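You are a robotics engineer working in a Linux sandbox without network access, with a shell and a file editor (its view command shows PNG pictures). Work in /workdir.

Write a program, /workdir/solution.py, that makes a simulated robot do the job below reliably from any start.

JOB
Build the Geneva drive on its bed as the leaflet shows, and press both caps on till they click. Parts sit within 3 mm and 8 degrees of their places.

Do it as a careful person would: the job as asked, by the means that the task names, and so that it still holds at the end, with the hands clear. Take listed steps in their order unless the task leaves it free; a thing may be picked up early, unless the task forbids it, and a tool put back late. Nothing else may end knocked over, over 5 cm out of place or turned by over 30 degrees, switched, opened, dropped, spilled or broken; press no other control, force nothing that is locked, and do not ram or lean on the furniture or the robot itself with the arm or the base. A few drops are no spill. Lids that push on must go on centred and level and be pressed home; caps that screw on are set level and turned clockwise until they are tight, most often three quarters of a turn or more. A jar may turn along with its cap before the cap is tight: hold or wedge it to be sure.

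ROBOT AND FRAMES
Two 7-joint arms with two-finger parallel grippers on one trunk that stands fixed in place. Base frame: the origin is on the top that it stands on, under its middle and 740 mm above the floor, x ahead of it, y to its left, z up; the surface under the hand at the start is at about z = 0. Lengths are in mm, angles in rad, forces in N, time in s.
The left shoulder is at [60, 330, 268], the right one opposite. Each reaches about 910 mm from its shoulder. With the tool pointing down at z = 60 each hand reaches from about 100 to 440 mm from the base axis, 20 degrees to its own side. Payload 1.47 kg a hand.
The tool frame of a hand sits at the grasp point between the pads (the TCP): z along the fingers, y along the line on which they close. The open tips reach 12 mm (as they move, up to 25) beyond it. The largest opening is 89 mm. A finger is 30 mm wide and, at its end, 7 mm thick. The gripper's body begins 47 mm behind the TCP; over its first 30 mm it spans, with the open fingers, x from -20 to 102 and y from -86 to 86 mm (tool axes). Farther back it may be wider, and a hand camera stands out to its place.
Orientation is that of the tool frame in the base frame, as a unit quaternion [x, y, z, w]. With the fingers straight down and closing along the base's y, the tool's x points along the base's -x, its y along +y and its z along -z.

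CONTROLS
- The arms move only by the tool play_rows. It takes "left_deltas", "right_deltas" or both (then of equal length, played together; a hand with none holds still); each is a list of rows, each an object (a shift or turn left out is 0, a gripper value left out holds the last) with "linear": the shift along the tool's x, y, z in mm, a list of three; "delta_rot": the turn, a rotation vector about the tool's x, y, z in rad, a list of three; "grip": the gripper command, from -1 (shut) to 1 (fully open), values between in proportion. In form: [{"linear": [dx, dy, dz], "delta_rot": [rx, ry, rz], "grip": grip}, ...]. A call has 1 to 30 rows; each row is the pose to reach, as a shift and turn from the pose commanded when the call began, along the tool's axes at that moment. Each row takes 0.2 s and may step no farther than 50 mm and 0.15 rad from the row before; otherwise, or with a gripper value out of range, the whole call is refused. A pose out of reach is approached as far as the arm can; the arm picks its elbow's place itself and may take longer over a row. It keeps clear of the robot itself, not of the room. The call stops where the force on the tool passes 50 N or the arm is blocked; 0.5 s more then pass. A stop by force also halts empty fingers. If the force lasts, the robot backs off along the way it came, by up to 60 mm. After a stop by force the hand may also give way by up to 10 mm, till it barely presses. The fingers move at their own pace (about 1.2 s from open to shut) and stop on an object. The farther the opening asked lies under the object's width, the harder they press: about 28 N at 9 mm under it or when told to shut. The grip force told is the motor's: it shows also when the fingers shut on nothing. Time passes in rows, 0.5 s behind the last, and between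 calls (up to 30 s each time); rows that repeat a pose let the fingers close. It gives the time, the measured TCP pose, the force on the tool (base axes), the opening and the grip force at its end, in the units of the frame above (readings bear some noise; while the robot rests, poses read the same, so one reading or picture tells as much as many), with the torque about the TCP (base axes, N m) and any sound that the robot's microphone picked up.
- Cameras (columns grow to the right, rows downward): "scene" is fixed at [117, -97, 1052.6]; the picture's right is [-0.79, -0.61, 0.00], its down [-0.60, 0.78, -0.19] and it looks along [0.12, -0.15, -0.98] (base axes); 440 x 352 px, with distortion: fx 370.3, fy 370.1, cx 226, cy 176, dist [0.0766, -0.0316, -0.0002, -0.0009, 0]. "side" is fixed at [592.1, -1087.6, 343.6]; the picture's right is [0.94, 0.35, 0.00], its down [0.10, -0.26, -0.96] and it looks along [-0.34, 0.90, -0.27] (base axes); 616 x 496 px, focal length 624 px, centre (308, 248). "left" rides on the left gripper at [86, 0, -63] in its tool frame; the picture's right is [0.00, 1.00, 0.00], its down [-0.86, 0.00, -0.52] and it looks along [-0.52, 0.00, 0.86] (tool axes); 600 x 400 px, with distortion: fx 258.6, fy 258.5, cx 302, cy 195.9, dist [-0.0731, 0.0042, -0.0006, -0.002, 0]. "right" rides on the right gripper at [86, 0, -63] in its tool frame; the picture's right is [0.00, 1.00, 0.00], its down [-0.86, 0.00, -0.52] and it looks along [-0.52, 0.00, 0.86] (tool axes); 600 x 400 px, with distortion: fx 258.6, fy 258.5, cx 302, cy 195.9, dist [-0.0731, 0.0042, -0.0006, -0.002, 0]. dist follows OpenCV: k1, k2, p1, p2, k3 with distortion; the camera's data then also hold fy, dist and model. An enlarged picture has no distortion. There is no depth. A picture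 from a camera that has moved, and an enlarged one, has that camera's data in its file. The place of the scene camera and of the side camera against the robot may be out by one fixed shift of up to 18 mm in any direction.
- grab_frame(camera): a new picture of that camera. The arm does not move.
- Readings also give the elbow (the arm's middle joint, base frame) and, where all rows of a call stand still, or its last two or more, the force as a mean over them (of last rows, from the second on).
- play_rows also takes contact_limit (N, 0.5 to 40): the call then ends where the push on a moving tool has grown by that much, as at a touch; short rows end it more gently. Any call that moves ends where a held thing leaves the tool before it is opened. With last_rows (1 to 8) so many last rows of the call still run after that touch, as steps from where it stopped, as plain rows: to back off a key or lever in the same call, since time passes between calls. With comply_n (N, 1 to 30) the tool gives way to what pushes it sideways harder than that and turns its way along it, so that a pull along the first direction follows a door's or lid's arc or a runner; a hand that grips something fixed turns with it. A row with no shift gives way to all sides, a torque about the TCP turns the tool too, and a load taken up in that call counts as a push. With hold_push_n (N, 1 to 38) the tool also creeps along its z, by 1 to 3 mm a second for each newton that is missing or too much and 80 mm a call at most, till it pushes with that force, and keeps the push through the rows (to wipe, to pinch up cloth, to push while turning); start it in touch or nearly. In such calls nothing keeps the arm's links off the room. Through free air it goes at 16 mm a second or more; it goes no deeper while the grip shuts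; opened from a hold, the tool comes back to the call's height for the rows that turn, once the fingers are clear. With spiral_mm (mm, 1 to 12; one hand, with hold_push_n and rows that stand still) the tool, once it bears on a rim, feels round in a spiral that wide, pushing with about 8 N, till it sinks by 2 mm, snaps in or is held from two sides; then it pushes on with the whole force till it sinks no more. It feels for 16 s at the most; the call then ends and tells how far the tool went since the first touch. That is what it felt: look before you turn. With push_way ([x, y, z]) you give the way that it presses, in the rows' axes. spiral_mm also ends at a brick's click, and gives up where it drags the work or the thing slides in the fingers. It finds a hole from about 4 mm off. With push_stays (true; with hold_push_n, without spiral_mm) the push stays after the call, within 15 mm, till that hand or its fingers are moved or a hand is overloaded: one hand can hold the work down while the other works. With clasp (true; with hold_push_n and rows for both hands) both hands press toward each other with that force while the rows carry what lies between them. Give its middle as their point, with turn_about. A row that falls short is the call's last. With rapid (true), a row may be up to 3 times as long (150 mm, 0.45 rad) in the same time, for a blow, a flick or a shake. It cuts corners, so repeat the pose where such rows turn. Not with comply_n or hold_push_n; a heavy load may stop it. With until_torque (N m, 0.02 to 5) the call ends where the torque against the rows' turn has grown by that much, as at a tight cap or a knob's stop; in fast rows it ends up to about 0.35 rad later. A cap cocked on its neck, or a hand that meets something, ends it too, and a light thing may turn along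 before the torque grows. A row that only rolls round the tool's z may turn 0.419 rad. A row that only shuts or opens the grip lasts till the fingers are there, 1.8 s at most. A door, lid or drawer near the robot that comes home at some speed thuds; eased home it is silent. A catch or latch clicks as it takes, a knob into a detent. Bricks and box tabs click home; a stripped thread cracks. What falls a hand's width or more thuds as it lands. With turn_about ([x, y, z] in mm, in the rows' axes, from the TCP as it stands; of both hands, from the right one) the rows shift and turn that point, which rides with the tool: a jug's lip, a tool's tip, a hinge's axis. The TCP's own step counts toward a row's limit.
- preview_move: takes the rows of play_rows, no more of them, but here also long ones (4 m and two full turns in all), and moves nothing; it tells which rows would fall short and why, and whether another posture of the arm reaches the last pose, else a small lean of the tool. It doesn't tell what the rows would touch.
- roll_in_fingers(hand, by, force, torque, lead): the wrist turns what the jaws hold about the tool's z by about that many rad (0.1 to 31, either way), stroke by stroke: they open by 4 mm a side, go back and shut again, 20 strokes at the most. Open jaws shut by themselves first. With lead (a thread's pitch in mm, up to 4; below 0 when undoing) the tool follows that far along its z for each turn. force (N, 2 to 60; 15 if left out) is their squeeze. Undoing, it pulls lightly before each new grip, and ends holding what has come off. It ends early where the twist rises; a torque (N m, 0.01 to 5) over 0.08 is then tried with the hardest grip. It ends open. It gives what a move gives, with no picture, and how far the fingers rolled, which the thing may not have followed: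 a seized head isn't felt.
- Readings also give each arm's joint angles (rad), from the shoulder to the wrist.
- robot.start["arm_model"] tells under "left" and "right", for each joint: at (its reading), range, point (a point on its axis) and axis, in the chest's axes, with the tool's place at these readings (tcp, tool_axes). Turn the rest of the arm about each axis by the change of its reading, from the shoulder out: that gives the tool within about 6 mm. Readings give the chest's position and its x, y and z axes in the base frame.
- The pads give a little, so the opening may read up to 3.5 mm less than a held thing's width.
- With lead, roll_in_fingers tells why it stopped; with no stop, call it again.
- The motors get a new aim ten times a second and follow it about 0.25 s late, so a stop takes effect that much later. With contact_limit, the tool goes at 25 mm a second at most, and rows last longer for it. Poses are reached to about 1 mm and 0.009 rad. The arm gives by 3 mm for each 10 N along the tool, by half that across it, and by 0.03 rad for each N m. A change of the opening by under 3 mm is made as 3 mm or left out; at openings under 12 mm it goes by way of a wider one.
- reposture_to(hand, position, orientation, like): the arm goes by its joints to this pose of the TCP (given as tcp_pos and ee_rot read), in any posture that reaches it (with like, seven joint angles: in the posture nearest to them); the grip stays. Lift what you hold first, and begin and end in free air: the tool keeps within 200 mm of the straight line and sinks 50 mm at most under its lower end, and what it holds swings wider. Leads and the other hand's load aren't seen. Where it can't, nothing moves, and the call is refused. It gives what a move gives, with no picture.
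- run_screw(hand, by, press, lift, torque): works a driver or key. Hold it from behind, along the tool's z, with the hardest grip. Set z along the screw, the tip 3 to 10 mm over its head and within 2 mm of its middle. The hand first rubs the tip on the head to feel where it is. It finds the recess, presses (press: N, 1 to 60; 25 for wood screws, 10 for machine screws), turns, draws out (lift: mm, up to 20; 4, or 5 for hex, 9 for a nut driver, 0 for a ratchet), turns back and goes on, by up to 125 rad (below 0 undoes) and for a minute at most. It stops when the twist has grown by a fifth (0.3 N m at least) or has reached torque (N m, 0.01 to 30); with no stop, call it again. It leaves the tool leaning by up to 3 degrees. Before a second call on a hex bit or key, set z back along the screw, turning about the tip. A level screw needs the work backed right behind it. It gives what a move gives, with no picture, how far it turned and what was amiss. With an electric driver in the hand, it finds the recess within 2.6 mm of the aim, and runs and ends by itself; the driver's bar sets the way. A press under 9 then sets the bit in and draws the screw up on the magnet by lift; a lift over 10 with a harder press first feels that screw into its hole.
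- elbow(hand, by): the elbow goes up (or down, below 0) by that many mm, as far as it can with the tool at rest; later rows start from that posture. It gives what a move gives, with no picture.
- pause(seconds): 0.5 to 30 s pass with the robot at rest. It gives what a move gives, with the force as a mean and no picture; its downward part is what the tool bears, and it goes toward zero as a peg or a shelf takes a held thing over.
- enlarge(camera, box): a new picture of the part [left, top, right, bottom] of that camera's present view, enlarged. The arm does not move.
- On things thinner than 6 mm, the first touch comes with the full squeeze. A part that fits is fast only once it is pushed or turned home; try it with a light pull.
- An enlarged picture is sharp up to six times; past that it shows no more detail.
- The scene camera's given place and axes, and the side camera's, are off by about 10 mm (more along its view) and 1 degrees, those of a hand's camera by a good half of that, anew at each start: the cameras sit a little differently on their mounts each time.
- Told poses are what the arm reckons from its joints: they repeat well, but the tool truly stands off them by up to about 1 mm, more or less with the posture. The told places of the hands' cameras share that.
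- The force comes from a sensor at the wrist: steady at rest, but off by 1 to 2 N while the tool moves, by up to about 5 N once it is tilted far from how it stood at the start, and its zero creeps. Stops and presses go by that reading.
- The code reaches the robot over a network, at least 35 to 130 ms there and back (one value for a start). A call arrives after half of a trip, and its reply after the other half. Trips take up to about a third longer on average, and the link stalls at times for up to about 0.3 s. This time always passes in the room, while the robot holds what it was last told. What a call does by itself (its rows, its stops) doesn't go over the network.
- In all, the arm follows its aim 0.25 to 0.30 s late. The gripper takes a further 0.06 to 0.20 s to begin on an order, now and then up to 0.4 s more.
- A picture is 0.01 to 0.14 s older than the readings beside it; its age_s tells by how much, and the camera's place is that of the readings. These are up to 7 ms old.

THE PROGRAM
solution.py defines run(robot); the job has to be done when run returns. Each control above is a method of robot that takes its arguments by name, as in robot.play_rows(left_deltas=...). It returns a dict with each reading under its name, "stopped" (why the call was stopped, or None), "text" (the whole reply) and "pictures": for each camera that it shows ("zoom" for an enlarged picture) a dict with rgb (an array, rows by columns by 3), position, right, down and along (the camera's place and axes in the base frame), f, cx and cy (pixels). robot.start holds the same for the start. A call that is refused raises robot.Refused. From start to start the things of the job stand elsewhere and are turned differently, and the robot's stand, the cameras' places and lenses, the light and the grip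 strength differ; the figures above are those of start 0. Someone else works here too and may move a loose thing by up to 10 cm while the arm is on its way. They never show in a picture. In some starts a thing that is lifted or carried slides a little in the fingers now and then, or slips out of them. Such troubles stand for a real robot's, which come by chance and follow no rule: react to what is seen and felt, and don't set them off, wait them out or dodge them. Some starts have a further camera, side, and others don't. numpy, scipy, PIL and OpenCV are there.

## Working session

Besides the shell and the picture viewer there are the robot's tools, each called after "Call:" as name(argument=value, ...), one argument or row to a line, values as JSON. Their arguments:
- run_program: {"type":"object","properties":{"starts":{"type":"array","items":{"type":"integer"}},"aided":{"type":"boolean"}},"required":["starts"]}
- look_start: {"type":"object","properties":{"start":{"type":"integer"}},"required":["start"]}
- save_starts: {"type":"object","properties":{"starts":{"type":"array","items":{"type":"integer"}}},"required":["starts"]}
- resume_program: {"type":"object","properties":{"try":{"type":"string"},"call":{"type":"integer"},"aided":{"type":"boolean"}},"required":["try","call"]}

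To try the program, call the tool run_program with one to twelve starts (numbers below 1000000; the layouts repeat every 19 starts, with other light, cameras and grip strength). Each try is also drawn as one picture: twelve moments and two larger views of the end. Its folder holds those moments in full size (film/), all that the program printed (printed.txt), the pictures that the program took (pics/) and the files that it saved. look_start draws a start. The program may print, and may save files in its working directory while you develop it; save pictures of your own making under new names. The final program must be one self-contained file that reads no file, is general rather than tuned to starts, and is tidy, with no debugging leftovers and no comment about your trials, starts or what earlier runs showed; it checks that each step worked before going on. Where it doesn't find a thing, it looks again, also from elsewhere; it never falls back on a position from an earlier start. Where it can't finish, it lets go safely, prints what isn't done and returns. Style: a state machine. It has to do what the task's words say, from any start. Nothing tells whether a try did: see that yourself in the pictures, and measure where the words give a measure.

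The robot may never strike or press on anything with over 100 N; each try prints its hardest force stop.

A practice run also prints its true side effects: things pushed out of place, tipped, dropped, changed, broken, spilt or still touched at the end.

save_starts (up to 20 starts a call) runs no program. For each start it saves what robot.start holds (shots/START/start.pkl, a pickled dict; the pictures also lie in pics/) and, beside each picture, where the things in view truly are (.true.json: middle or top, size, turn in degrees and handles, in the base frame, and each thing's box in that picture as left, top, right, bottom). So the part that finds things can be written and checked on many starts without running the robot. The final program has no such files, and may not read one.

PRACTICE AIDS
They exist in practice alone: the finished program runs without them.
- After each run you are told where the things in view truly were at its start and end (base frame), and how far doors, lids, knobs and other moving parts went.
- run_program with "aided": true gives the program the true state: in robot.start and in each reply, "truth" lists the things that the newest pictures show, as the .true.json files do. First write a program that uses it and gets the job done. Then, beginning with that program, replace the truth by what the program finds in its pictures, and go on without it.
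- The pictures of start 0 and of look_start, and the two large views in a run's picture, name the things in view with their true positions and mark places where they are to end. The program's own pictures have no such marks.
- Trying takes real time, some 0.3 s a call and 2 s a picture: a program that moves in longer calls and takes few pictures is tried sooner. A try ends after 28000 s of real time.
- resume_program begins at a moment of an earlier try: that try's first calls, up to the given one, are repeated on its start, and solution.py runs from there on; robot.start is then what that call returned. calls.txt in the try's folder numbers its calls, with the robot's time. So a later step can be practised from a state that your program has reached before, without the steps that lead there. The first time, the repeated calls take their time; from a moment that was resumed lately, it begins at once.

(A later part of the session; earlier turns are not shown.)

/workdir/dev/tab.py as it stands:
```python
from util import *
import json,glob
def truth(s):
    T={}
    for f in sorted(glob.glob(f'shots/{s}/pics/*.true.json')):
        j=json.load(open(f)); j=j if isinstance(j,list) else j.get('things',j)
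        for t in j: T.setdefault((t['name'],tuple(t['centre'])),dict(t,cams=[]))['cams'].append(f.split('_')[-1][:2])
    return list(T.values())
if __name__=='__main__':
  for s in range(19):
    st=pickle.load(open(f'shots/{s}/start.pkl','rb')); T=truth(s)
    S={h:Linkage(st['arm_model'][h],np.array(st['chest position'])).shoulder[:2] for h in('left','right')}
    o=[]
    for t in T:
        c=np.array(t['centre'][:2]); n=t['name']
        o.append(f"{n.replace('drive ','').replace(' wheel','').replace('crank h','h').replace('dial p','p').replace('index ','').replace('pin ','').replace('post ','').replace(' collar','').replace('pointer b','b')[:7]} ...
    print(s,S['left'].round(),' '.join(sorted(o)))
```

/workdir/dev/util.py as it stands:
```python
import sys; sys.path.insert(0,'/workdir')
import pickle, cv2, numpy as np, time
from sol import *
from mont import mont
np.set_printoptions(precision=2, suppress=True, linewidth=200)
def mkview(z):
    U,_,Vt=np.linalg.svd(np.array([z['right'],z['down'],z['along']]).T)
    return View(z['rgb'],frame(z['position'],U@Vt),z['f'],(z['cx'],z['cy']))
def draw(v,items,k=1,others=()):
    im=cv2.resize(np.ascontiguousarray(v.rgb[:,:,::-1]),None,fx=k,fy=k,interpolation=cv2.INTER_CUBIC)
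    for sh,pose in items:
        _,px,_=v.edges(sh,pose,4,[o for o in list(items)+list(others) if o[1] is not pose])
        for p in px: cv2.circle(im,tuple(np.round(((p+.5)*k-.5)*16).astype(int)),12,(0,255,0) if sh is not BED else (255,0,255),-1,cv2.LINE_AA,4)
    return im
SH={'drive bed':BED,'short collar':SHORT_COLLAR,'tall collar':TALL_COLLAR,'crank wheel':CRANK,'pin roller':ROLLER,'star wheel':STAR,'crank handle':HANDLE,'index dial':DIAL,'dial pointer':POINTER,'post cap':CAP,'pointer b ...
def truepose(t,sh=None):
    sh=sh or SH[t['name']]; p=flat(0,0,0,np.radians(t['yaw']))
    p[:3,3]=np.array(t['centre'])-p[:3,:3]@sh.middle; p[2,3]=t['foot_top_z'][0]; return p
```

```bash
cd /workdir; cat src/45_pilot.py src/50_look.py
```

```text
# ------------------------------------------------------------------ moving about


class Trouble(Exception):
    """A step didn't work."""


def viewpoints(arm, target, distance, turn=0.0, aside=0.0):
    """Tool poses from which the camera has a point ahead of it (or that far aside), the most upright first."""
    bearing = arm.linkage.polar(frame(target))[0]
    for (tilt, share), change in product(((0, 1), (0, 0.6), (0.4, 0.6), (0.8, 0.4), (1.1, 0.2)), (1, 1.25, 0.8, 1.5)):
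        axes = pointing_down(bearing + share * turn, tilt)
        yield frame(target - axes @ apply(arm.mount, (aside, 0, distance * change)), axes)


class Pilot:
    """Takes one arm at a time over the bench, with the other one folded away."""

    def __init__(self, bench):
        self.bench = bench

    def stow(self, arm):
        """Folds an arm away at its own side."""
        if arm.stowed:
            return
        if not (self.bench.leaflet.known and self.travel(arm, arm.rest, WIDEST)):
            high = arm.polar()
            high[1:3] = min(high[1], 520), 420
            arm.play(arm.swing(high, arm.linkage.polar(arm.rest)), WIDEST)
        arm.repose(arm.rest, STOWED)
        arm.stowed = True

    def travel(self, arm, goal, opening=None):
        """Takes an arm to a pose; tells whether there is a clear way to it."""
        if arm.stowed:
            self.stow(self.bench.other(arm))
            arm.repose(arm.rest, arm.linkage.posture(arm.rest))
            arm.stowed = False
        for poses in islice(self.bench.room(arm).routes(goal, opening or arm.opening, self.bench.held), 12):
            if arm.can(poses):
                if not arm.play(poses, opening):
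                    raise Trouble(arm.reply["stopped"] or "the arm fell short")
                arm.raise_elbow()
                return True
        arm.barred.append(goal)
        return False

    def go(self, arm, goal, opening=None):
        if not self.travel(arm, goal, opening):
            raise Trouble("there is no clear way")

    def descend(self, arm, poses):
        """Takes a hand down among the things, feeling for whatever may be in its way."""
        if not arm.can(poses):
            arm.barred.append(poses[-1])
            raise Trouble("the arm can't get down there")
        if not arm.play(poses, contact_limit=5):
            raise Trouble(arm.reply["stopped"] or "the arm fell short")

    def rise(self, arm):
        """Takes a hand up above the things: straight up if it holds one, else back along its fingers."""
        held = self.bench.held
        by = self.bench.cruise - (held.pose[2, 3] if held else arm.pose[2, 3] - 25)
        if by > 0:
            arm.play(straight(arm.pose, shifted(arm.pose, (0, 0, by)), 8) if held else ascent(arm.pose, max(by, 19)))

    def face(self, arm, target, *manner):
        """Brings an arm's camera to look at a point; tells whether there is a place to do so from."""
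        room = self.bench.room(arm)
        poses = (pose for pose in viewpoints(arm, target, *manner)
                 if pose[2, 3] > self.bench.cruise + 30 and room.gap(pose, WIDEST) > 15 and room.reaches(pose, 12))
        return any(self.travel(arm, pose, WIDEST) for pose in islice(poses, 3))


# ------------------------------------------------------------------ looking

# How far a thing's x, y, z and its turns about these may be off when it is looked at.
RESTING = (4, 4, 0.4, 0.003, 0.003, 0.1)
FREE = (10, 10, 10, 0.04, 0.04, 0.06)
IN_HAND = (0.7, 0.7, 2, 0.01, 0.01, 0.02)
ON_POST = (0.4, 0.4, 0.3, 0.003, 0.003, 0.05)
SLIDING = (0.4, 0.4, 2, 0.005, 0.005, 0.05)


def screens(bench, arm, thing):
    """What may hide a thing from an arm's camera."""
    near = [other for other in (bench.bed, bench.block, *bench.parts)
            if other.known and other is not thing and norm(other.middle - thing.middle) < other.shape.radius + thing.shape.radius + 60]
    return [(fingers_shape(round(arm.opening)), arm.pose)] + [(other.shape, other.pose) for other in near]


def surroundings(shape, pose, reach):
    corners = apply(pose, shape.corners)
    return np.vstack([corners + step for step in reach * np.array([(1, 0, 0), (-1, 0, 0), (0, 1, 0), (0, -1, 0)])])


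def match(view, kind, pose, others, reach, turn, slack=RESTING):
    """The best fit of a thing within reach mm and turn rad of a pose, as (score, pose)."""
    shape, turn = kind.shape, min(turn, kind.period / 2)
    turns = np.linspace(-turn, turn, 2 * round(turn / 0.06) + 1) if turn > 0.03 else [0]

    def fitted(start):
        end = refine(view, shape, start, slack, others)
        return support(view, shape, end, others), end

    ranges = (-1.8, -0.9, 0, 0.9, 1.8) if slack[2] > 3 else [0]
    toward = unit(view.eye - apply(pose, shape.middle))
    poses = [shifted(pose @ flat(yaw=yaw), toward * step * slack[2]) for yaw in turns for step in ranges]
    starts = [start for _, start in sweep(view, shape, poses, reach, others, 55)[:3]]
    coarse = view.reduced(int(np.clip(shape.radius * view.scale(pose[:3, 3]) / 50, 1, 4)))
    starts += [refine(coarse, shape, start, slack, others) for start in starts[:2]]
    best = max(map(fitted, [pose, *starts]), key=itemgetter(0))
    if len(turns) > 1 and kind is not BED_KIND:
        centred = frame(best[1][:3, 3], pose[:3, :3])
        turned = [centred @ flat(yaw=yaw) for yaw in np.arange(-turn, turn, 0.03)]
        turned.sort(key=lambda start: -support(coarse, shape, start, others))
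        best = max([best, *map(fitted, turned[:2])], key=itemgetter(0))
    return best


def locate(bench, arm, thing, reach, turn=0.0, slack=RESTING):
    """Looks closely at a thing and corrects its pose; tells whether it is there."""
    view = arm.camera.close_up(surroundings(thing.shape, thing.pose, reach + 6))
    score, pose = match(view, thing.kind, thing.pose, screens(bench, arm, thing), reach, turn, slack)
    if score > 0.45:
        thing.put(pose, thing.carrier)
    return score > 0.45


def take_stock(bench, view, wanted, doubt):
    """Searches a wide picture for the wanted things, and for loose ones that are no longer where they were."""
    robot = [MAST] + [arm.balls(arm.joints) for arm in bench.arms]
    chart = Chart(view, np.vstack(robot))
    for arm in bench.arms:
        for prism in fingers_shape(round(arm.opening)).prisms:
            chart.cover(Shape(prism), arm.pose)
    if not bench.leaflet.known or bench.leaflet.doubt > doubt + 4:
        score, pose = chart.leaflet()
        if score > 1.1:
            bench.leaflet.put(pose, doubt=doubt + 4)
    if bench.leaflet.known:
        chart.cover(LEAFLET, bench.leaflet.pose @ LEAFLET_LEAN)
    for thing in bench.things():
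        if thing in wanted and chart.is_bare(thing.shape, thing.pose):
            thing.forget()
        else:
            chart.cover(thing.shape, thing.pose)
    for thing in sorted(wanted, key=lambda thing: SEARCH_ORDER.index(thing.kind)):
        for score, pose in [] if thing.known else chart.candidates(thing.kind):
            if score > 0.53 and sum(norm(pose[:3, 3] - place) < 15 for place in thing.missed_at) < 2:
                thing.put(pose, doubt=doubt)
                chart.cover(thing.shape, pose)
                if thing.kind is POINTER_KIND:
                    bench.block.put(shifted(pose, (0, 0, -thing.kind.rest)), doubt=doubt)
                    chart.cover(BLOCK, bench.block.pose)
                break


def align_scene(bench, camera, view):
    """Corrects the scene camera's place by the bed, whose pose is known well; tells whether that worked."""
    others = [(thing.shape, thing.pose) for thing in bench.parts if thing.fitted]
    score, pose = match(view, BED_KIND, bench.bed.pose, others, 60, 0.06, (15, 15, 12, 0.015, 0.015, 0.03))
    if score < 0.45:
        return False
    step = inv(view.pose) @ bench.bed.pose @ inv(pose) @ view.pose
    view.pose, camera.fix = view.pose @ step, camera.fix @ step
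    return True


def fit_mount(sightings, bed):
    """From pairs of a told camera place and the bed's pose before that camera: the camera's fix, the bed's pose, each misfit."""
    marks = np.vstack([np.c_[rectangle(200, 120), np.full(4, 15)], [(CRANK_POST, 0, 76), (STAR_POST, 0, 76)]])
    trust = np.r_[np.full(3, 0.2), np.full(3, 80), np.array([1, 1, 100]) / (0.7 + bed.doubt)]

    def unpack(figures):
        return frame(figures[:3], spin(figures[3:6])), bed.pose @ flat(figures[6], figures[7], 0, figures[8])

    def errors(figures):
        fix, place = unpack(figures)
        return np.array([apply(told @ fix @ seen, marks) - apply(place, marks) for told, seen in sightings])

    best = least_squares(lambda figures: np.r_[errors(figures).ravel(), figures * trust], np.zeros(9),
                         x_scale=[1, 1, 1, 0.005, 0.005, 0.005, 1, 1, 0.005]).x
    return *unpack(best), np.abs(errors(best)).max((1, 2))
```

```bash
cd /workdir; cat src/60_build.py; cat dev/wrap.py
```

```text
# ------------------------------------------------------------------ the job

MOST_STEPS = 500
MOST_TROUBLES = 10      # with any one part

State = Enum("State", "SURVEY SEARCH RELOCATE CALIBRATE CHOOSE APPROACH GRASP CARRY ALIGN INSERT TRUE_UP "
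                      "RELEASE PRESS CHECK SET_DOWN INSPECT RECOVER FINISH")


class Builder:
    """The state machine; each state is the method of its name, and returns the next."""

    def __init__(self, robot):
        self.robot = robot
        self.arms = [Arm(robot, "right"), Arm(robot, "left")]
        self.scene, self.scene_aligned = Camera(robot, "scene"), False
        self.bench = Bench(self.arms)
        self.pilot = Pilot(self.bench)
        self.arm = self.part = self.plan = self.lookouts = None
        self.troubles = Counter()

    def run(self):
        state = State.SURVEY
        for _ in range(MOST_STEPS):
            if state is State.FINISH or self.troubles[self.part] > MOST_TROUBLES:
                break
            state = self.step(state)
        self.step(State.FINISH)
        missing = [part.kind.name for part in self.bench.parts if not part.fitted]
        print("Not fitted: " + ", ".join(missing) if missing else "The Geneva drive is built.")

    def step(self, state):
        try:
            return getattr(self, state.name.lower())()
        except (Trouble, self.robot.Refused) as trouble:
            print(f"{state.name} ({self.part.kind.name if self.part else 'bed'}): {trouble}")
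            self.troubles[self.part] += 1
            return State.RECOVER

    # ---- finding things

    def sought(self):
        """The things to look for: the bed until a camera has been trued by it, then the loose parts."""
        if not (self.bench.bed.known and any(arm.calibrated for arm in self.arms)):
            return [self.bench.bed]
        return [part for part in self.bench.parts if part.carrier is None]

    def found(self):
        """Whether enough is known to go on: everything at first, later the part that is due."""
        return self.bench.bed.known and all(thing.known for thing in ([self.part] if self.part else self.sought()))

    def survey(self):
        """Looks over the bench with the scene camera."""
        for arm in self.arms:
            self.pilot.stow(arm)
        view, bed = self.scene.panorama(), self.bench.bed
        if not self.scene_aligned and bed.known and not bed.doubt:
            self.scene_aligned = align_scene(self.bench, self.scene, view)
        take_stock(self.bench, view, self.sought(), 4 if self.scene_aligned else 35)
        arms = sorted(self.arms, key=lambda arm: not arm.calibrated)
        self.lookouts = product(arms, ((0.5, 600), (0, 330), (1.2, 330), (-0.7, 400), (1.9, 250)))
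        return State.CHOOSE if self.found() else State.SEARCH

    def search(self):
        """Looks for what is missing from one more place, with a hand's camera."""
        for self.arm, (bearing, distance) in self.lookouts:
            linkage = self.arm.linkage
            target = linkage.from_polar(np.r_[-bearing * np.sign(linkage.shoulder[1]), distance, np.zeros(5)])[:3, 3]
            if self.pilot.face(self.arm, target, 520):
                take_stock(self.bench, self.arm.camera.panorama(2), self.sought(), 4 if self.arm.calibrated else 25)
                return State.CHOOSE if self.found() else State.SEARCH
        if self.part is None and self.bench.bed.known:
            return State.CHOOSE
        self.troubles[self.part] += 4
        raise Trouble("it is nowhere to be seen")

    def relocate(self):
        """Looks round the place where the part was last."""
        arm, part = self.arm, self.part
        place = part.pose[:3, 3] if part.known else part.last_place
        if place is not None and self.pilot.face(arm, place * (1, 1, 0), 330):
            take_stock(self.bench, arm.camera.panorama(2), self.sought(), 2 if arm.calibrated else 25)
        return State.CHOOSE if part.known else State.SURVEY

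    def calibrate(self):
        """Learns where the arm's camera truly sits, from several looks at the bed."""
        arm, bench, sightings = self.arm, self.bench, []
        bed, guess, reach = bench.bed, bench.bed.pose, 25 + bench.bed.doubt
        for manner in ((420, 0, 0), (230, -1.4, 0), (260, 0, 100), (260, 0, -100), (230, 1.4, 0)):
            if self.pilot.face(arm, apply(guess, BED.middle), *manner):
                view = arm.camera.close_up(surroundings(BED, guess, reach - 10))
                score, pose = match(view, BED_KIND, guess, screens(bench, arm, bed), reach, 0.06, FREE)
                if score > 0.45:
                    sightings.append((view.pose @ inv(arm.camera.fix), inv(view.pose) @ pose))
                    guess, reach = flat(*pose[:2, 3], 0, yaw_of(pose)), 35
        while len(sightings) >= (3 if bed.doubt else 2):
            fix, place, misfits = fit_mount(sightings, bed)
            if misfits.max() < 2:
                arm.camera.fix, arm.calibrated = fix, True
                bed.put(place)
                return State.CHOOSE if self.part else State.SURVEY
            del sightings[misfits.argmax()]
        bed.missed_at.append(bed.pose[:3, 3])
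        if bed.doubt:
            bed.forget()
        raise Trouble("the bed isn't seen well enough")

    # ---- taking a part

    def choose(self):
        """Takes up the next step of the leaflet, and plans the grasp for it."""
        bench = self.bench
        if not any(arm.calibrated for arm in self.arms):
            self.arm = bench.main_arm
            return State.CALIBRATE
        self.part = part = next((part for part in bench.parts if not part.fitted), None)
        if part is None:
            return State.INSPECT
        if not part.known:
            return State.SURVEY
        if self.arm.twisted:
            self.pilot.stow(self.arm)
        arms = sorted(self.arms, key=lambda arm: (not arm.calibrated, arm is not self.arm))
        self.plan = plan_move(bench, part, twins(part.kind, part.nominal if part.threaded else part.home), arms)
        if self.plan is None and not part.threaded:
            self.plan = plan_move(bench, part, bench.free_places(part), arms, final=False)
        if self.plan is None:
            raise Trouble("there is no way to take it")
        self.arm = self.plan.arm
        return State.APPROACH if self.arm.calibrated else State.CALIBRATE

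    def grasping(self):
        """The tool's pose on the part, and how far it has to rise from there."""
        return self.part.pose @ self.plan.grasp, max(self.bench.cruise - self.part.pose[2, 3], 19)

    def miss(self):
        self.part.missed_at.append(self.part.pose[:3, 3])
        self.part.forget()
        raise Trouble("it is not where it was")

    def approach(self):
        """Goes over the part and looks at it; plans anew if it isn't as was thought."""
        arm, part, bench = self.arm, self.part, self.bench
        self.pilot.go(arm, drawn_back(*self.grasping()), WIDEST)
        before, reach = part.pose, 14 + part.doubt
        view, others = arm.camera.close_up(surroundings(part.shape, before, reach + 6)), screens(bench, arm, part)
        rivals = [other for other in bench.parts
                  if other is part or {other.kind, part.kind} == {SHORT_KIND, TALL_KIND} and not other.fitted]
        fits = {rival: match(view, rival.kind, before, others, reach, np.pi if part.doubt else 0.12) for rival in rivals}
        found = max(fits, key=lambda rival: fits[rival][0])
        score, pose = fits[found]
        if score < 0.45:
            self.miss()
        if found is not part:
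            part.local, part.doubt = found.local, found.doubt
            found.put(pose)
            return State.CHOOSE
        turn = wrap(yaw_of(pose) - yaw_of(before), part.kind.period or 1e-9)
        part.put(pose @ flat(yaw=yaw_of(before) + turn - yaw_of(pose)), part.carrier)
        if part.kind is POINTER_KIND and abs(pose[2, 3] - part.kind.rest) < 3:
            bench.block.put(shifted(pose, (0, 0, -part.kind.rest)))
        return State.GRASP if norm(part.middle - apply(before, part.shape.middle)) < 8 and abs(turn) < 0.12 else State.CHOOSE

    def grasp(self):
        arm, part, grip = self.arm, self.part, self.plan.grip
        tool, rise = self.grasping()
        arm.play(straight(arm.pose, drawn_back(tool, rise)), grip.width + PLAY)
        self.pilot.descend(arm, ascent(tool, rise)[-2::-1] + [tool])
        if not locate(self.bench, arm, part, 6):
            self.miss()
        arm.move(frame(self.grasping()[0][:3, 3], arm.pose[:3, :3]), 3)
        arm.grip(grip.width - 10)
        if not arm.holds(grip.width):
            raise Trouble(f"the jaws closed to {arm.opening:.0f} mm")
        threaded, arm.clicked = part.threaded, False
        part.put(part.pose, arm)
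        part.local[1, 3] -= apply(part.local, (grip.x, 0, grip.low))[1]
        if threaded:
            return State.INSERT
        if not arm.play(ascent(arm.pose, rise)) and arm.reply["stopped"]:
            raise Trouble(arm.reply["stopped"])
        return State.CARRY if self.plan.final else State.SET_DOWN

    # ---- fitting it

    def tool_for(self, pose, rise=0.0):
        """Where the tool has to be for the held part to stand that far above a pose."""
        return pose @ flat(z=rise) @ inv(self.part.local)

    def goal(self):
        """The part's home, turned the way that is nearest to the plan."""
        home, period = self.part.home, self.part.kind.period
        turn = yaw_of(self.plan.goal) - yaw_of(home)
        return home @ flat(yaw=turn - (wrap(turn, period) if period else 0))

    def sight_held(self):
        """Looks how the part lies in the fingers."""
        if not self.arm.holds(self.plan.grip.width):
            raise Trouble("it is not in the hand")
        locate(self.bench, self.arm, self.part, 5, slack=IN_HAND)

    def sight_base(self, turn):
        """Looks at the bed and at what the part goes onto; that may have turned by up to turn."""
        arm, bench, base = self.arm, self.bench, self.part.base
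        if not (locate(bench, arm, bench.bed, 8) or locate(bench, arm, bench.bed, 110, 0.8)):
            raise Trouble("the bed is not where it was")
        if base is not bench.bed:
            locate(bench, arm, base, 2, turn, ON_POST)

    def carry(self):
        self.pilot.go(self.arm, self.tool_for(self.goal(), self.bench.cruise + 10 - self.part.home[2, 3]))
        self.sight_held()
        self.sight_base(0.5)
        return State.ALIGN

    def align(self):
        """Brings the part down to just above its place, and looks again from there."""
        arm, part = self.arm, self.part
        high = self.tool_for(self.goal(), self.bench.cruise - part.home[2, 3])
        if self.bench.room(arm).gap(self.tool_for(self.goal()), self.plan.grip.width) < -2:
            return State.SET_DOWN
        arm.move(high, 20)
        self.pilot.descend(arm, straight(high, self.tool_for(self.goal(), part.depth + 8), 15))
        self.sight_held()
        self.sight_base(0)
        arm.move(self.tool_for(self.goal(), part.depth + 3), 3, contact_limit=5)
        return State.INSERT

    def slide(self, to, step, limit):
        """Lowers the held part to a height, giving way sideways; tells whether it got there."""
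        self.arm.lift(to - self.part.height, step=step, comply_n=1, contact_limit=limit)
        if not self.arm.holds(self.plan.grip.width):
            raise Trouble("it is not in the hand")
        return self.part.height < max(to, 0) + 2

    def feel(self):
        """Feels round for the way in."""
        arm = self.arm
        arm.play([arm.pose] * 3, hold_push_n=8, spiral_mm=4, push_way=(-arm.pose[2, :3]).tolist())

    def wiggle(self):
        """Turns the part to and fro under a light push."""
        arm, part, axes = self.arm, self.part, self.part.pose[:3, :3]
        for way, turn in product((1, -1), (0.02, 0.04, 0.06, 0.08)):
            if part.height > 2:
                tool = self.tool_for(frame(part.pose[:3, 3], axes) @ flat(yaw=way * turn))
                arm.play([tool] * 3, hold_push_n=4, push_way=(-arm.pose[2, :3]).tolist())

    def insert(self):
        part = self.part
        if part.height > part.depth - 1 and not self.slide(max(part.depth - 9, 1), 1, 14):
            self.feel()
        if part.height > 14:
            self.slide(13, 5, 12)
        self.slide(-3, 1, 5)
        if part.height > 2 and part.kind.period:
            self.wiggle()
        if part.height > 2:
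            self.sight_held()
        if part.height > (8 if part.kind is CAP_KIND else 2):
            raise Trouble(f"it stops {part.height:.1f} mm short")
        return State.TRUE_UP if part.kind is HANDLE_KIND and abs(part.askew) > 0.05 else State.RELEASE

    def true_up(self):
        """Turns the crank back by its handle, going past the mark by the play of the hexagon."""
        part = self.part
        start, turn = part.pose, -part.askew
        yaws = np.r_[np.arange(0, abs(turn) + 0.05, 0.025), abs(turn)] * np.sign(turn)
        self.arm.play([self.tool_for(start @ flat(yaw=yaw)) for yaw in yaws], contact_limit=10)
        part.base.local = part.base.seat @ flat(yaw=part.askew)
        return State.RELEASE

    def let_go(self, pose, carrier=None, doubt=0.0):
        arm, rise = self.arm, self.bench.cruise - pose[2, 3]
        arm.grip(self.plan.grip.width + PLAY)
        self.part.put(pose, carrier, doubt)
        arm.lift(rise, step=15)

    def release(self):
        part = self.part
        if part.kind is CAP_KIND:
            self.let_go(self.goal() @ flat(z=part.height), part.base)
            return State.PRESS
        self.let_go(self.goal(), part.base)
        return State.CHECK

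    def press(self):
        """Pushes on a cap with the shut fingertips, ever harder, till it clicks."""
        arm, part = self.arm, self.part
        arm.grip(0)
        axes = pointing_down(yaw_of(arm.pose))
        tool = frame(apply(part.pose, (0, 0, 15)) - axes @ (0, 0, tip_reach(0)), axes)
        arm.move(shifted(tool, (0, 0, 20)), 15)
        arm.move(shifted(tool, (0, 0, 6)), 7, contact_limit=5)
        arm.move(shifted(tool, (0, 0, -6)), 2, contact_limit=3)
        for push in (10, 20, 30, 38, 38):
            if not arm.clicked:
                arm.play([arm.pose] * 8, hold_push_n=push)
        arm.lift(35, step=15)
        if not arm.clicked:
            raise Trouble("it hasn't clicked")
        part.put(self.goal(), part.base)
        return State.CHECK

    def verify(self):
        """Looks whether the part sits in its place."""
        part = self.part
        part.fitted = False
        if not locate(self.bench, self.arm, part, 3, 0.3 * (part.kind is HANDLE_KIND), SLIDING):
            part.forget()
            raise Trouble("it is not seen in its place")
        if not part.threaded or part.height > 2.5 or part.kind is HANDLE_KIND and abs(part.askew) > 0.1:
            raise Trouble(f"it sits {part.height:.1f} mm high and {np.degrees(part.askew):.0f} degrees off")
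        part.local, part.fitted = part.seat @ flat(yaw=yaw_of(part.local)), True

    def check(self):
        self.arm.grip(WIDEST)
        self.sight_base(0.5)
        self.verify()
        return State.CHOOSE

    def inspect(self):
        """Looks once more at the parts that lie on top."""
        if self.pilot.face(self.arm, self.bench.bed.middle, 230) and locate(self.bench, self.arm, self.bench.bed, 8):
            for self.part in self.bench.parts[5:]:
                self.verify()
        return State.FINISH

    # ---- when something is amiss

    def set_down(self):
        """Stands the held part on a bare patch of the bench."""
        arm, part, bench = self.arm, self.part, self.bench
        end = best_goal(bench.room(arm), bench.free_places(part), inv(part.local), self.plan.grip, bench.cruise)
        if end is None:
            raise Trouble("there is no place to set it down")
        self.pilot.go(arm, self.tool_for(end[1], bench.cruise))
        self.sight_held()
        self.pilot.descend(arm, straight(arm.pose, self.tool_for(end[1], 8), 15))
        arm.lift(-12, step=1.5, contact_limit=3)
        self.let_go(flat(*part.pose[:2, 3], 0, yaw_of(part.pose)))
        return State.CHOOSE

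    def recover(self):
        """Gets the hand clear after a step that failed, and goes back as far as need be."""
        arm, part = self.arm, self.part
        if arm is None or arm.stowed or part is None:
            return State.SURVEY
        arm.wait(1.5)
        if self.bench.held and arm.holds(self.plan.grip.width):
            self.pilot.rise(arm)
            return State.CARRY if self.plan.final and self.troubles[part] % 3 else State.SET_DOWN
        if self.bench.held:
            part.forget()
        if self.plan and arm.opening < self.plan.grip.width + PLAY - 3:
            arm.grip(self.plan.grip.width + PLAY)
        self.pilot.rise(arm)
        return State.CHOOSE if part.known and part.threaded else State.RELOCATE

    def finish(self):
        """Puts down what is still in the hand, and folds both arms away."""
        if self.bench.held:
            self.step(State.SET_DOWN)
        if self.bench.held:
            self.arm.lift(-self.part.pose[2, 3] - 3, step=4, contact_limit=4)
            self.let_go(self.part.pose)
        for arm in self.arms:
            if not arm.stowed:
                self.pilot.rise(arm)
                self.pilot.stow(arm)


def run(robot):
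    Builder(robot).run()


# ======== dev wrapper
import pickle, time, traceback
np.set_printoptions(precision=1, suppress=True, linewidth=250)
LOG = open("log.txt", "w"); SHOTS = []; CTX = dict(clock=0, call=0, truth=None, state="", B=None, n=0)
def log(*a): print(f"{CTX['clock']:6.1f} #{CTX['call']}", *a, file=LOG, flush=True)
NM = {'bed':'drive bed','star wheel':'star wheel','crank wheel':'crank wheel','dial':'index dial','handle':'crank handle','pointer':'dial pointer','tall collar':'tall collar','short collar':'short collar','cap':'post cap','roller':'pin roller'}
KNOWN = ("clock", "text", "pictures", "stopped", "truth", "chest position", "chest axes")
T0 = time.time()
def guard():
    if CTX["clock"] > 2500 or CTX["call"] > 2000 or time.process_time() > 1200: log("GUARD"); raise SystemError("dev guard")
def rel():
    B = CTX["B"]; p = B.bench.held
    if not p or CTX["state"] not in ("insert", "release", "align"): return ""
    pose = B.arm.tool_pose(CTX["r"]) @ p.local; d = pose[:3, 3] - p.home[:3, 3]
    return f"rel {d @ pointing_down(yaw_of(B.arm.pose)) * (1, 1, -1)} {np.degrees(rotvec(pose @ inv(B.goal())))}"
class Spy:
    def __init__(s, r): s._r = r; s.start = r.start; s.Refused = r.Refused
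    def __getattr__(s, name):
        f = getattr(s._r, name)
        def call(**k):
            r = f(**k); guard(); CTX["call"] += 1; CTX["r"] = r; CTX["clock"] = r.get("clock", CTX["clock"])
            if r.get("truth"): CTX["truth"] = r["truth"]
            if name == "enlarge": return r
            if name == "preview_move":
                if "fall short" in r["text"]: log("   PREV", r["text"][r["text"].find("("):][:150])
                return r
            h = k.get("hand") or ("left" if "left_deltas" in k else "right" if "right_deltas" in k else CTX["B"].arm.side)
            rows = k.get(h + "_deltas", [])
            extra = {a: b for a, b in r.items() if a not in KNOWN and not a.startswith(("left_", "right_")) and "allow a turn" not in a}
            opts = {a: b for a, b in k.items() if "deltas" not in a and a not in ("hand", "position", "orientation", "like", "push_way")}
            g = lambda key: np.array(r.get(h + key, []))
            log("  ", name[:4], h[0], len(rows), np.array(rows[-1]["linear"]) if rows else "", opts or "", "p", g("_tcp_pos"), "F", g("_mean force") if h + "_mean force" in r else g("_ft_force"), "T", g("_ft_torque") * 100, "o", g("_opening"), f"q5 {g('_joint angles')[4]:.1f}" if abs(g("_joint angles")[4]) > 0.6 else "", (r.get("stopped") or "").replace("; the commanded pose is now the measured one", "").replace("the force on the tool changed by as much as was asked", "LIMIT"), {a: b for a, b in extra.items() if "stopped" not in a} or "", rel())
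            return r
        return call
def truth_err(kind, pose):
    T = [t for t in CTX["truth"] or [] if t["name"] == NM.get(kind.name)]
    if not T: return ""
    m = apply(pose, kind.shape.middle); t = min(T, key=lambda t: norm(m - t["centre"]))
    dy = np.degrees(wrap(yaw_of(pose) - np.radians(t["yaw"]) - np.pi * (kind in (CRANK_KIND, HANDLE_KIND)), kind.period)) if kind.period else 0
    return f"err {m - t['centre']} {dy:.1f} tilt {t['tilt']}"
_match = match
def match(view, kind, pose, others, *a, **k):
    t = time.process_time(); sc, p = _match(view, kind, pose, others, *a, **k); CTX["n"] += 1
    log(f"  fit{CTX['n']} {kind.name} {sc:.2f} moved", apply(p, kind.shape.middle) - apply(pose, kind.shape.middle), np.degrees(rotvec(p @ inv(pose))), truth_err(kind, p), f"{time.process_time() - t:.1f}s")
    im = np.ascontiguousarray(np.clip(view.rgb, 0, 255).astype(np.uint8)[:, :, ::-1]); raw = cv2.imencode(".png", im)[1]
    for q in view.edges(kind.shape, p, 6, others)[1]: cv2.circle(im, tuple(np.round(q * 16).astype(int)), 14, (0, 255, 0), -1, cv2.LINE_AA, 4)
    cv2.putText(im, f"{CTX['n']} {CTX['state']} {kind.name} {sc:.2f}", (5, 22), 0, 0.75, (255, 255, 0), 2); cv2.imwrite(f"fit{CTX['n']:03d}.jpg", im)
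    B = CTX["B"]
    pickle.dump(dict(raw=raw, cam=view.pose, f=view.f, centre=view.centre, kind=kind.name, start=pose, pose=p, args=a, kw=k, state=CTX["state"], truth=CTX["truth"], tool=B.arm.pose if B.arm else None, opening=B.arm.opening if B.arm else None,
                     others=[(next((n for n, v in globals().items() if v is s and n.isupper()), "FINGERS"), at) for s, at in others]), open(f"fit{CTX['n']:03d}.pkl", "wb"))
    return sc, p
_fit_mount = fit_mount
def fit_mount(*a):
    r = _fit_mount(*a); log("  mount", r[0][:3, 3], np.degrees(rotvec(r[0])), "misfit", r[2], truth_err(BED_KIND, r[1])); return r
_take_stock = take_stock
def take_stock(bench, view, wanted, doubt):
    old = {t: t.local for t in wanted}; _take_stock(bench, view, wanted, doubt); wanted = [t for t in wanted if t.local is None or t.local is not old[t]]; CTX["n"] += 1; cv2.imwrite(f"fit{CTX['n']:03d}.jpg", np.clip(view.rgb, 0, 255).astype(np.uint8)[:, :, ::-1])
    log(f"  stock{CTX['n']}", "; ".join(t.kind.name + " " + (truth_err(t.kind, t.pose)[4:].replace(" tilt 0", "") or str(t.middle) if t.known else "MISSING " + str([(q["centre"], q["tilt"]) for q in CTX["truth"] or [] if q["name"] == NM[t.kind.name]])) for t in wanted))
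def traced(name):
    f = getattr(Builder, name)
    def g(self):
        CTX["state"] = name; CTX["B"] = self
        extra = ""
        if name == "approach": extra = f"{self.plan.arm.side} pick {self.plan.arm.linkage.polar(self.part.pose @ self.plan.grasp)[[1, 3, 5]] * (1, 57.3, 57.3)} place {self.plan.arm.linkage.polar(self.plan.goal @ self.plan.grasp)[[1, 3]] * (1, 57.3)}"
        log(name.upper(), self.part.kind.name if self.part else "", extra)
        try: return f(self)
        except Exception as e: log("!!", type(e).__name__, e); raise
    setattr(Builder, name, g)
for s in State:
    traced(s.name.lower())
_run = run
def run(robot):
    CTX["truth"] = robot.start.get("truth"); _run(Spy(robot)); log("END", time.process_time())
```

```bash
cd /workdir; cat dev/l.sh; cat dev/s.py; grep -n -B6 -A3 "fell short" runs/018_start1/log.txt | cut -c1-260 | head -40; echo ----; grep -n -B5 -A2 "fell short" runs/018_start7/log.txt | cut -c1-260 | head -30; echo ---; grep -n -B4 -A1 "fell short" runs/018_start3/log.txt | cut -c1-260 | head -20
```

```text
#!/bin/sh
# dev/l.sh RUN FROM TO : compact log between clock times
awk -v a=$2 -v b=$3 '$1>=a && $1<=b' /workdir/runs/$1*/log.txt | sed -e 's/  */ /g' -e 's/\[ /[/g' -e "s/'//g" -e 's/contact_limit/lim/' -e 's/stopped in row/stop/' -e 's/(\(left\|right\) hand)//' -e 's/ [0-9.]*s$//' -e 's/ T \[[^]]*\]//' | cut -c1-${4:-200}
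# summary of runs: python3 dev/s.py RUN [all]
import sys, glob, re, numpy as np
np.set_printoptions(precision=1, suppress=True, linewidth=200)
for d in sorted(glob.glob(f'/workdir/runs/{sys.argv[1]}_*'), key=lambda d: int(d.split('start')[-1])):
    L = open(d + '/log.txt').read().splitlines(); o = []; part = ''; state = ''; last = None; ins = []; sp = ''
    for l in L:
        m = re.match(r' *([\d.]+) #(\d+) ([A-Z]{3,}) ?(.*)', l)
        if m:
            if m[3] == 'RELEASE' and last: ins.append(part[:4] + sp + '(%.1f,%.1f,%.1f)' % tuple(last)); sp = ''
            state = m[3]
            if state == 'APPROACH': part = m[4]
        r = re.search(r'rel \[([^]]*)\]', l)
        if r: last = list(map(float, r[1].split()))
        if 'spiral' in l: sp += '@'
        if 'hold_push_n\': 4' in l: sp += '~'
        if '!!' in l or 'MISSING' in l or 'thud' in l or 'mount' in l and 'misfit' in l and len(sys.argv) > 2: o.append(re.sub(' +', ' ', l)[:260] if 'thud' not in l else l[:12] + ' thud ' + part[:12] + ' ' + re.search(r' p \[[^]]*\]', l)[0])
    print(d.split('start')[-1], 'END' if 'END' in L[-1] else 'CRASH', L[-1].split()[0], ' '.join(ins)); print(*('     ' + x + '\n' for x in o), end='')
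6-  18.7 #5    repo l 0   p [ 60.4 749.5 510.7] F [-0.1 -0.1 -0.1] T [ 1. -1.  0.] o 88.8    
7-  18.7 #14   stock1 bed [-13.   23.8   1.5] -0.9
8-  18.7 #14 CHOOSE  
9-  18.7 #14 CALIBRATE  
10-  22.7 #15    repo r 0   p [  60.2 -749.3  510.3] F [ 0.   0.5 -0.3] T [-6.  0.  0.] o 88.8    
11-  27.5 #17    play r 20 [-415.4 -426.3  172.1]  p [ 486.3 -333.4  339. ] F [0.4 0.  0.8] T [ 1.  6. -1.] o 88.8    
12:  27.5 #17 !! Trouble the arm fell short
13-  27.5 #17 RECOVER  
14-  27.5 #17 SURVEY  
15-  32.3 #19    play r 20 [-423.2  417.7 -175. ]  p [  59.2 -748.7  511.3] F [0.  0.6 0.5] T [-8.  0.  0.] o 88.8    
----
8-  24.9 #15   stock1 bed [-1.1  9.5  1.5] 1.2
9-  24.9 #15 CHOOSE  
10-  24.9 #15 CALIBRATE  
11-  30.2 #16    repo r 0   p [  59.7 -749.7  510.2] F [-0.3  0.1  0. ] T [-1. -3.  1.] o 88.8    
12-  36.0 #18    play r 20 [-573.2 -413.2   -1.6]  p [ 473.7 -177.   512.5] F [0.  0.2 0.2] T [-3.  1.  0.] o 88.8    
13:  36.0 #18 !! Trouble the arm fell short
14-  36.0 #18 RECOVER  
15-  36.0 #18 SURVEY  
---
204- 288.1 #218    play r 16 [-323.6 -479.1   -0.6]  p [248.8 148.9 382.5] F [ 0.2 -0.1 -0.2] T [0. 3. 1.] o 88.8    
205- 288.1 #222   stock52 roller MISSING [([264.0, -48.0, 6.0], 90)]
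206- 288.1 #222 SEARCH roller 
207- 294.3 #224    play r 20 [-437.6  564.1    1.5]  p [ 613.2 -463.9  379.8] F [ 0.  -0.2 -0.2] T [1. 0. 1.] o 88.8    
208: 294.3 #224 !! Trouble the arm fell short
209- 294.3 #224 RECOVER roller 
--
238- 351.1 #279   stock59 roller MISSING [([264.0, -48.0, 6.0], 90)]
239- 351.1 #279 SEARCH roller 
240- 357.6 #281    play r 20 [-543.9  446.3  -34. ]  p [ 496.9 -227.3  529.1] F [ 0.   0.1 -0.3] T [-3.  1.  1.] o 88.8    
241- 361.8 #282    play r 18 [-545.9  406.5   19.5]  p [  56.3 -746.   510.7] F [ 0.   0.1 -0.3] T [-2.  0.  1.] o 88.8    
242: 361.8 #282 !! Trouble the arm fell short
243- 361.8 #282 RECOVER roller 
--
266- 406.2 #325    play r 2 [ 54.7 -51.4  26.1]  p [-101.8  143.   493.5] F [-0.1  0.  -0.1] T [-1. -1.  0.] o 88.8    
267- 406.2 #329   stock65 roller MISSING [([264.0, -48.0, 6.0], 90)]
268- 406.2 #329 SEARCH roller 
269- 411.9 #331    play r 20 [-540.5  449.9  -36.9]  p [ 499.5 -223.1  528.9] F [ 0.1 -0.1 -0.3] T [-1.  1.  1.] o 88.8    
270: 411.9 #331 !! Trouble the arm fell short
271- 411.9 #331 RECOVER roller 
```

```bash
cd /workdir; grep -n -B8 -A3 "can't get down" runs/018_start2/log.txt | cut -c1-300 | head -60
```

```text
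32-  66.3 #46    repo r 0   p [  61.  -749.9  510.5] F [-0.2  0.1  0.2] T [-1. -3.  0.] o 88.8    
33-  71.3 #48    play r 20 [-418.5 -148.6  128.2]  p [ 208.4 -331.6  381.7] F [-0.7 -0.1  0.9] T [  2. -17.   0.] o 88.8    
34-  73.1 #49    play r 6 [145.6   1.7 219. ]  p [ 210.5 -331.7  119.1] F [-0.6  0.   0.8] T [  1. -15.   0.] o 88.8    
35-  73.1 #50   fit9 short collar 0.76 moved [-2.7 -0.4 -0.9] [0.  0.4 2.4] err [-1.8 -0.5 -0.9] 0.0 tilt 0 0.1s
36-  73.1 #50   fit10 tall collar 0.60 moved [ 1.9 -0.5 -6.6] [-0.2 -0.9  5.1] err [-379.2  217.4   -7.1] 0.0 tilt 0 0.1s
37-  73.1 #50 GRASP short collar 
38-  74.4 #51    play r 1 [-1.5  0.8  1.5]  p [ 208.8 -331.7  119.3] F [-0.9  0.   0.9] T [  2. -19.   0.] o 48.5    
39-  74.4 #52    PREV (row 5: the arm would meet the robot's body; short by 13.0 mm and 0.0 rad; another posture of the arm reaches the last pose)
40:  74.4 #52 !! Trouble the arm can't get down there
41-  74.4 #52 RECOVER short collar 
42-  76.6 #53    paus r 0  {'seconds': 1.5} p [ 208.8 -331.8  119.3] F [-0.8 -0.1  1. ] T [  2. -19.  -1.] o 37.6    
43-  76.6 #53 RELOCATE short collar 
--
46-  79.2 #59 CHOOSE short collar 
47-  79.2 #59 APPROACH short collar right pick [101.1 -12.9 -33.6] place [310.6   1. ]
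48-  83.1 #61    play r 9 [-35.5  11.1 104.3]  p [ 206.7 -345.3  118.7] F [-1.   0.2  0.7] T [ -3. -18.   0.] o 88.8    
49-  83.1 #62   fit12 short collar 0.75 moved [0.3 0.5 0. ] [ 0.   0.  -0.7] err [-1.5  0.  -0.9] 0.0 tilt 0 0.1s
50-  83.1 #62   fit13 tall collar 0.63 moved [ 3.6 -0.5 -6.4] [-0.5 -0.9  9.7] err [-380.1  217.    -7.8] 0.0 tilt 0 0.1s
51-  83.1 #62 GRASP short collar 
52-  85.0 #63    play r 1 [ 0.3 -0.  -0.1]  p [ 207.6 -345.2  118.6] F [-0.9  0.1  0.7] T [ -1. -18.  -1.] o 37.0    
53-  85.0 #64    PREV (row 4: the arm would meet the robot's body; short by 3.0 mm and 0.0 rad; no clear posture reaches the last pose from here; it does with the tool turn
54:  85.0 #64 !! Trouble the arm can't get down there
55-  85.0 #64 RECOVER short collar 
56-  87.2 #65    paus r 0  {'seconds': 1.5} p [ 207.6 -345.2  118.6] F [-0.9  0.1  0.8] T [ -2. -19.  -1.] o 37.0    
57-  87.2 #65 RELOCATE short collar 
--
60-  89.8 #71 CHOOSE short collar 
61-  89.8 #71 APPROACH short collar right pick [101.3  15.4 -33.6] place [310.6   1. ]
62-  93.7 #73    play r 9 [-36.9 -14.4 104.7]  p [ 206.7 -318.7  118.7] F [-0.6 -0.5  1.4] T [  9. -20.  -1.] o 88.8    
63-  93.7 #74   fit15 short collar 0.77 moved [-0.6 -0.8 -0.3] [-0.   0.1  2. ] err [-2.1 -0.8 -1.2] 0.0 tilt 0 0.1s
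64-  93.7 #74   fit16 tall collar 0.63 moved [ 3.6  0.2 -6.2] [ 0.1 -1.3  1. ] err [-379.9  218.3   -7.6] 0.0 tilt 0 0.1s
65-  93.7 #74 GRASP short collar 
66-  95.4 #75    play r 1 [-0.   0.7  0.1]  p [ 207.  -319.5  118.3] F [-0.5  0.1  1.3] T [  3. -17.   2.] o 37.0    
67-  95.4 #76    PREV (row 4: the arm would meet the robot's body; short by 7.0 mm and 0.0 rad; no clear posture reaches the last pose from here)
68:  95.4 #76 !! Trouble the arm can't get down there
69-  95.4 #76 RECOVER short collar 
70-  97.7 #77    paus r 0  {'seconds': 1.5} p [ 207.1 -319.5  118.3] F [-0.5  0.   1.2] T [  4. -16.   2.] o 37.0    
71-  97.7 #77 RELOCATE short collar 
```

```bash
cd /workdir; cat dev/x_head.py | head -40; cat dbuild.sh build.sh; grep -n "PREV" runs/018_start2/log.txt | cut -c1-220; grep "APPROACH" runs/018_start2/log.txt; sed -n 45,53p runs/018_start2/calls.txt | cut -c1-200; cat dev/pl.py
```

```text
import numpy as np, time
from scipy.spatial.transform import Rotation
np.set_printoptions(precision=2, suppress=True, linewidth=250)
LOG = open("log.txt", "w")
def show(tag, r, h, full=False):
    g = lambda k: np.array(r.get(h + k, []))
    extra = {a: b for a, b in r.items() if a not in ("clock", "text", "pictures", "stopped", "truth", "chest position", "chest axes") and not a.startswith(("left_", "right_")) and "allow a turn" not in a}
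    print(f"{r['clock']:.1f}", tag, "p", g("_tcp_pos"), "q", np.degrees((Rotation.from_quat(g("_ee_rot"))*Rotation.from_quat([1,0,0,0])).as_euler("zyx")), "F", g("_mean force") if h + "_mean force" in r else g("_ft_force"), "T", g("_ft_torque") * 100, "o", g("_opening"), r.get("stopped") or "", extra or "", file=LOG, flush=True)
    if full: print(r["text"], file=LOG, flush=True)
def rows(robot, h, L, tag="", full=False, **k):
    R = [dict(linear=list(map(float, l[:3])), delta_rot=list(map(float, l[3:6])) or [0, 0, 0]) for l in L]
    r = robot.play_rows(**{h + "_deltas": R}, **k); show(f"{tag} {L[-1]} {k}", r, h, full); return r
#!/bin/sh
cd /workdir; ./build.sh; cat sol.py dev/wrap.py > solution.py; python3 -m pyflakes sol.py 2>/dev/null; python3 -c "import sol"
#!/bin/sh
cd /workdir; cat src/*.py > solution.py; cp solution.py sol.py
39:  74.4 #52    PREV (row 5: the arm would meet the robot's body; short by 13.0 mm and 0.0 rad; another posture of the arm reaches the last pose)
53:  85.0 #64    PREV (row 4: the arm would meet the robot's body; short by 3.0 mm and 0.0 rad; no clear posture reaches the last pose from here; it does with the tool turn
67:  95.4 #76    PREV (row 4: the arm would meet the robot's body; short by 7.0 mm and 0.0 rad; no clear posture reaches the last pose from here)
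  57.0 #45 APPROACH short collar right pick [103.7   1.1 -33.2] place [310.6   1. ]
  79.2 #59 APPROACH short collar right pick [101.1 -12.9 -33.6] place [310.6   1. ]
  89.8 #71 APPROACH short collar right pick [101.3  15.4 -33.6] place [310.6   1. ]
45 58.5 s enlarge
46 66.3 s reposture_to
47 66.5 s preview_move
48 71.3 s play_rows
49 73.1 s play_rows
50 73.2 s enlarge
51 74.4 s play_rows
52 74.5 s preview_move
53 76.6 s pause
from util import *
from tab import truth
import sys
class FR:
    def __init__(s,st): s.start=st
NM={'bed':'drive bed','star wheel':'star wheel','crank wheel':'crank wheel','dial':'index dial','handle':'crank handle','pointer':'dial pointer','tall collar':'tall collar','short collar':'short collar','cap':'post cap','roller':'pin roller'}
def mypose(t,kind):
    p=flat(0,0,0,np.radians(t['yaw'])+np.pi*(kind in(CRANK_KIND,HANDLE_KIND))); p[:3,3]=np.array(t['centre'])-p[:3,:3]@kind.shape.middle; p[2,3]=kind.rest; return p
def setup(s):
    r=FR(pickle.load(open(f'shots/{s}/start.pkl','rb'))); arms=[Arm(r,h) for h in('right','left')]; B=Bench(arms); T=truth(s)
    for th in [B.bed]+B.parts:
        t=[t for t in T if t['name']==NM[th.kind.name]][0]; T.remove(t); th.put(mypose(t,th.kind))
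    B.block.put(shifted(B.parts[7].pose,(0,0,-8)))
    t=min([t for t in T if t['name']=='leaflet'],key=lambda t:norm(t['centre'])); B.leaflet.put(flat(*t['centre'][:2],0,np.radians(t['yaw']))@flat(0,-96),doubt=4)
    return B,arms
if __name__=='__main__':
  for s in map(int,sys.argv[1:]):
    B,arms=setup(s); o=[]; t0=time.time()
    for p in B.parts:
        order=[B.main_arm,B.other(B.main_arm)]
        pl=plan_move(B,p,twins(p.kind,p.home),order)
        if pl is None:
            pl=plan_move(B,p,B.free_places(p),order); o.append('STAGE')
        if pl is None: o.append(p.kind.name[:5]+':NONE')
        else:
            a=pl.arm; tilt=np.degrees(a.linkage.polar(p.pose@pl.grasp)[5])
            h1=drawn_back(p.pose@pl.grasp,B.cruise-p.pose[2,3]); h2=shifted(pl.goal@pl.grasp,(0,0,B.cruise-pl.goal[2,3]))
            a.pose=a.rest; a.joints=STOWED; r1=next(B.room(a).routes(h1,89),None)
            a.pose=h1; a.joints=a.linkage.posture(h1); p.put(h1@inv(pl.grasp),a); r2=next(B.room(a).routes(h2,pl.grip.width,p),None)
            o.append(f"{p.kind.name[:5]}:{a.side[0]}{tilt:.0f}/{pl.merit:.0f}"+('k' if pl.grip.x else '')+('' if r1 else '!1')+('!2' if not r2 else f'^{max(q[2,3] for q in r2):.0f}' if max(q[2,3] for q in r2)>max(h1[2,3],h2[2,3])+1 else ''))
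        p.put(p.home,p.base); p.fitted=True
    print(s,' '.join(x for x in o if ':r0/1' not in x or '!' in x or '^' in x),f'{time.time()-t0:.0f}s',flush=True)
```

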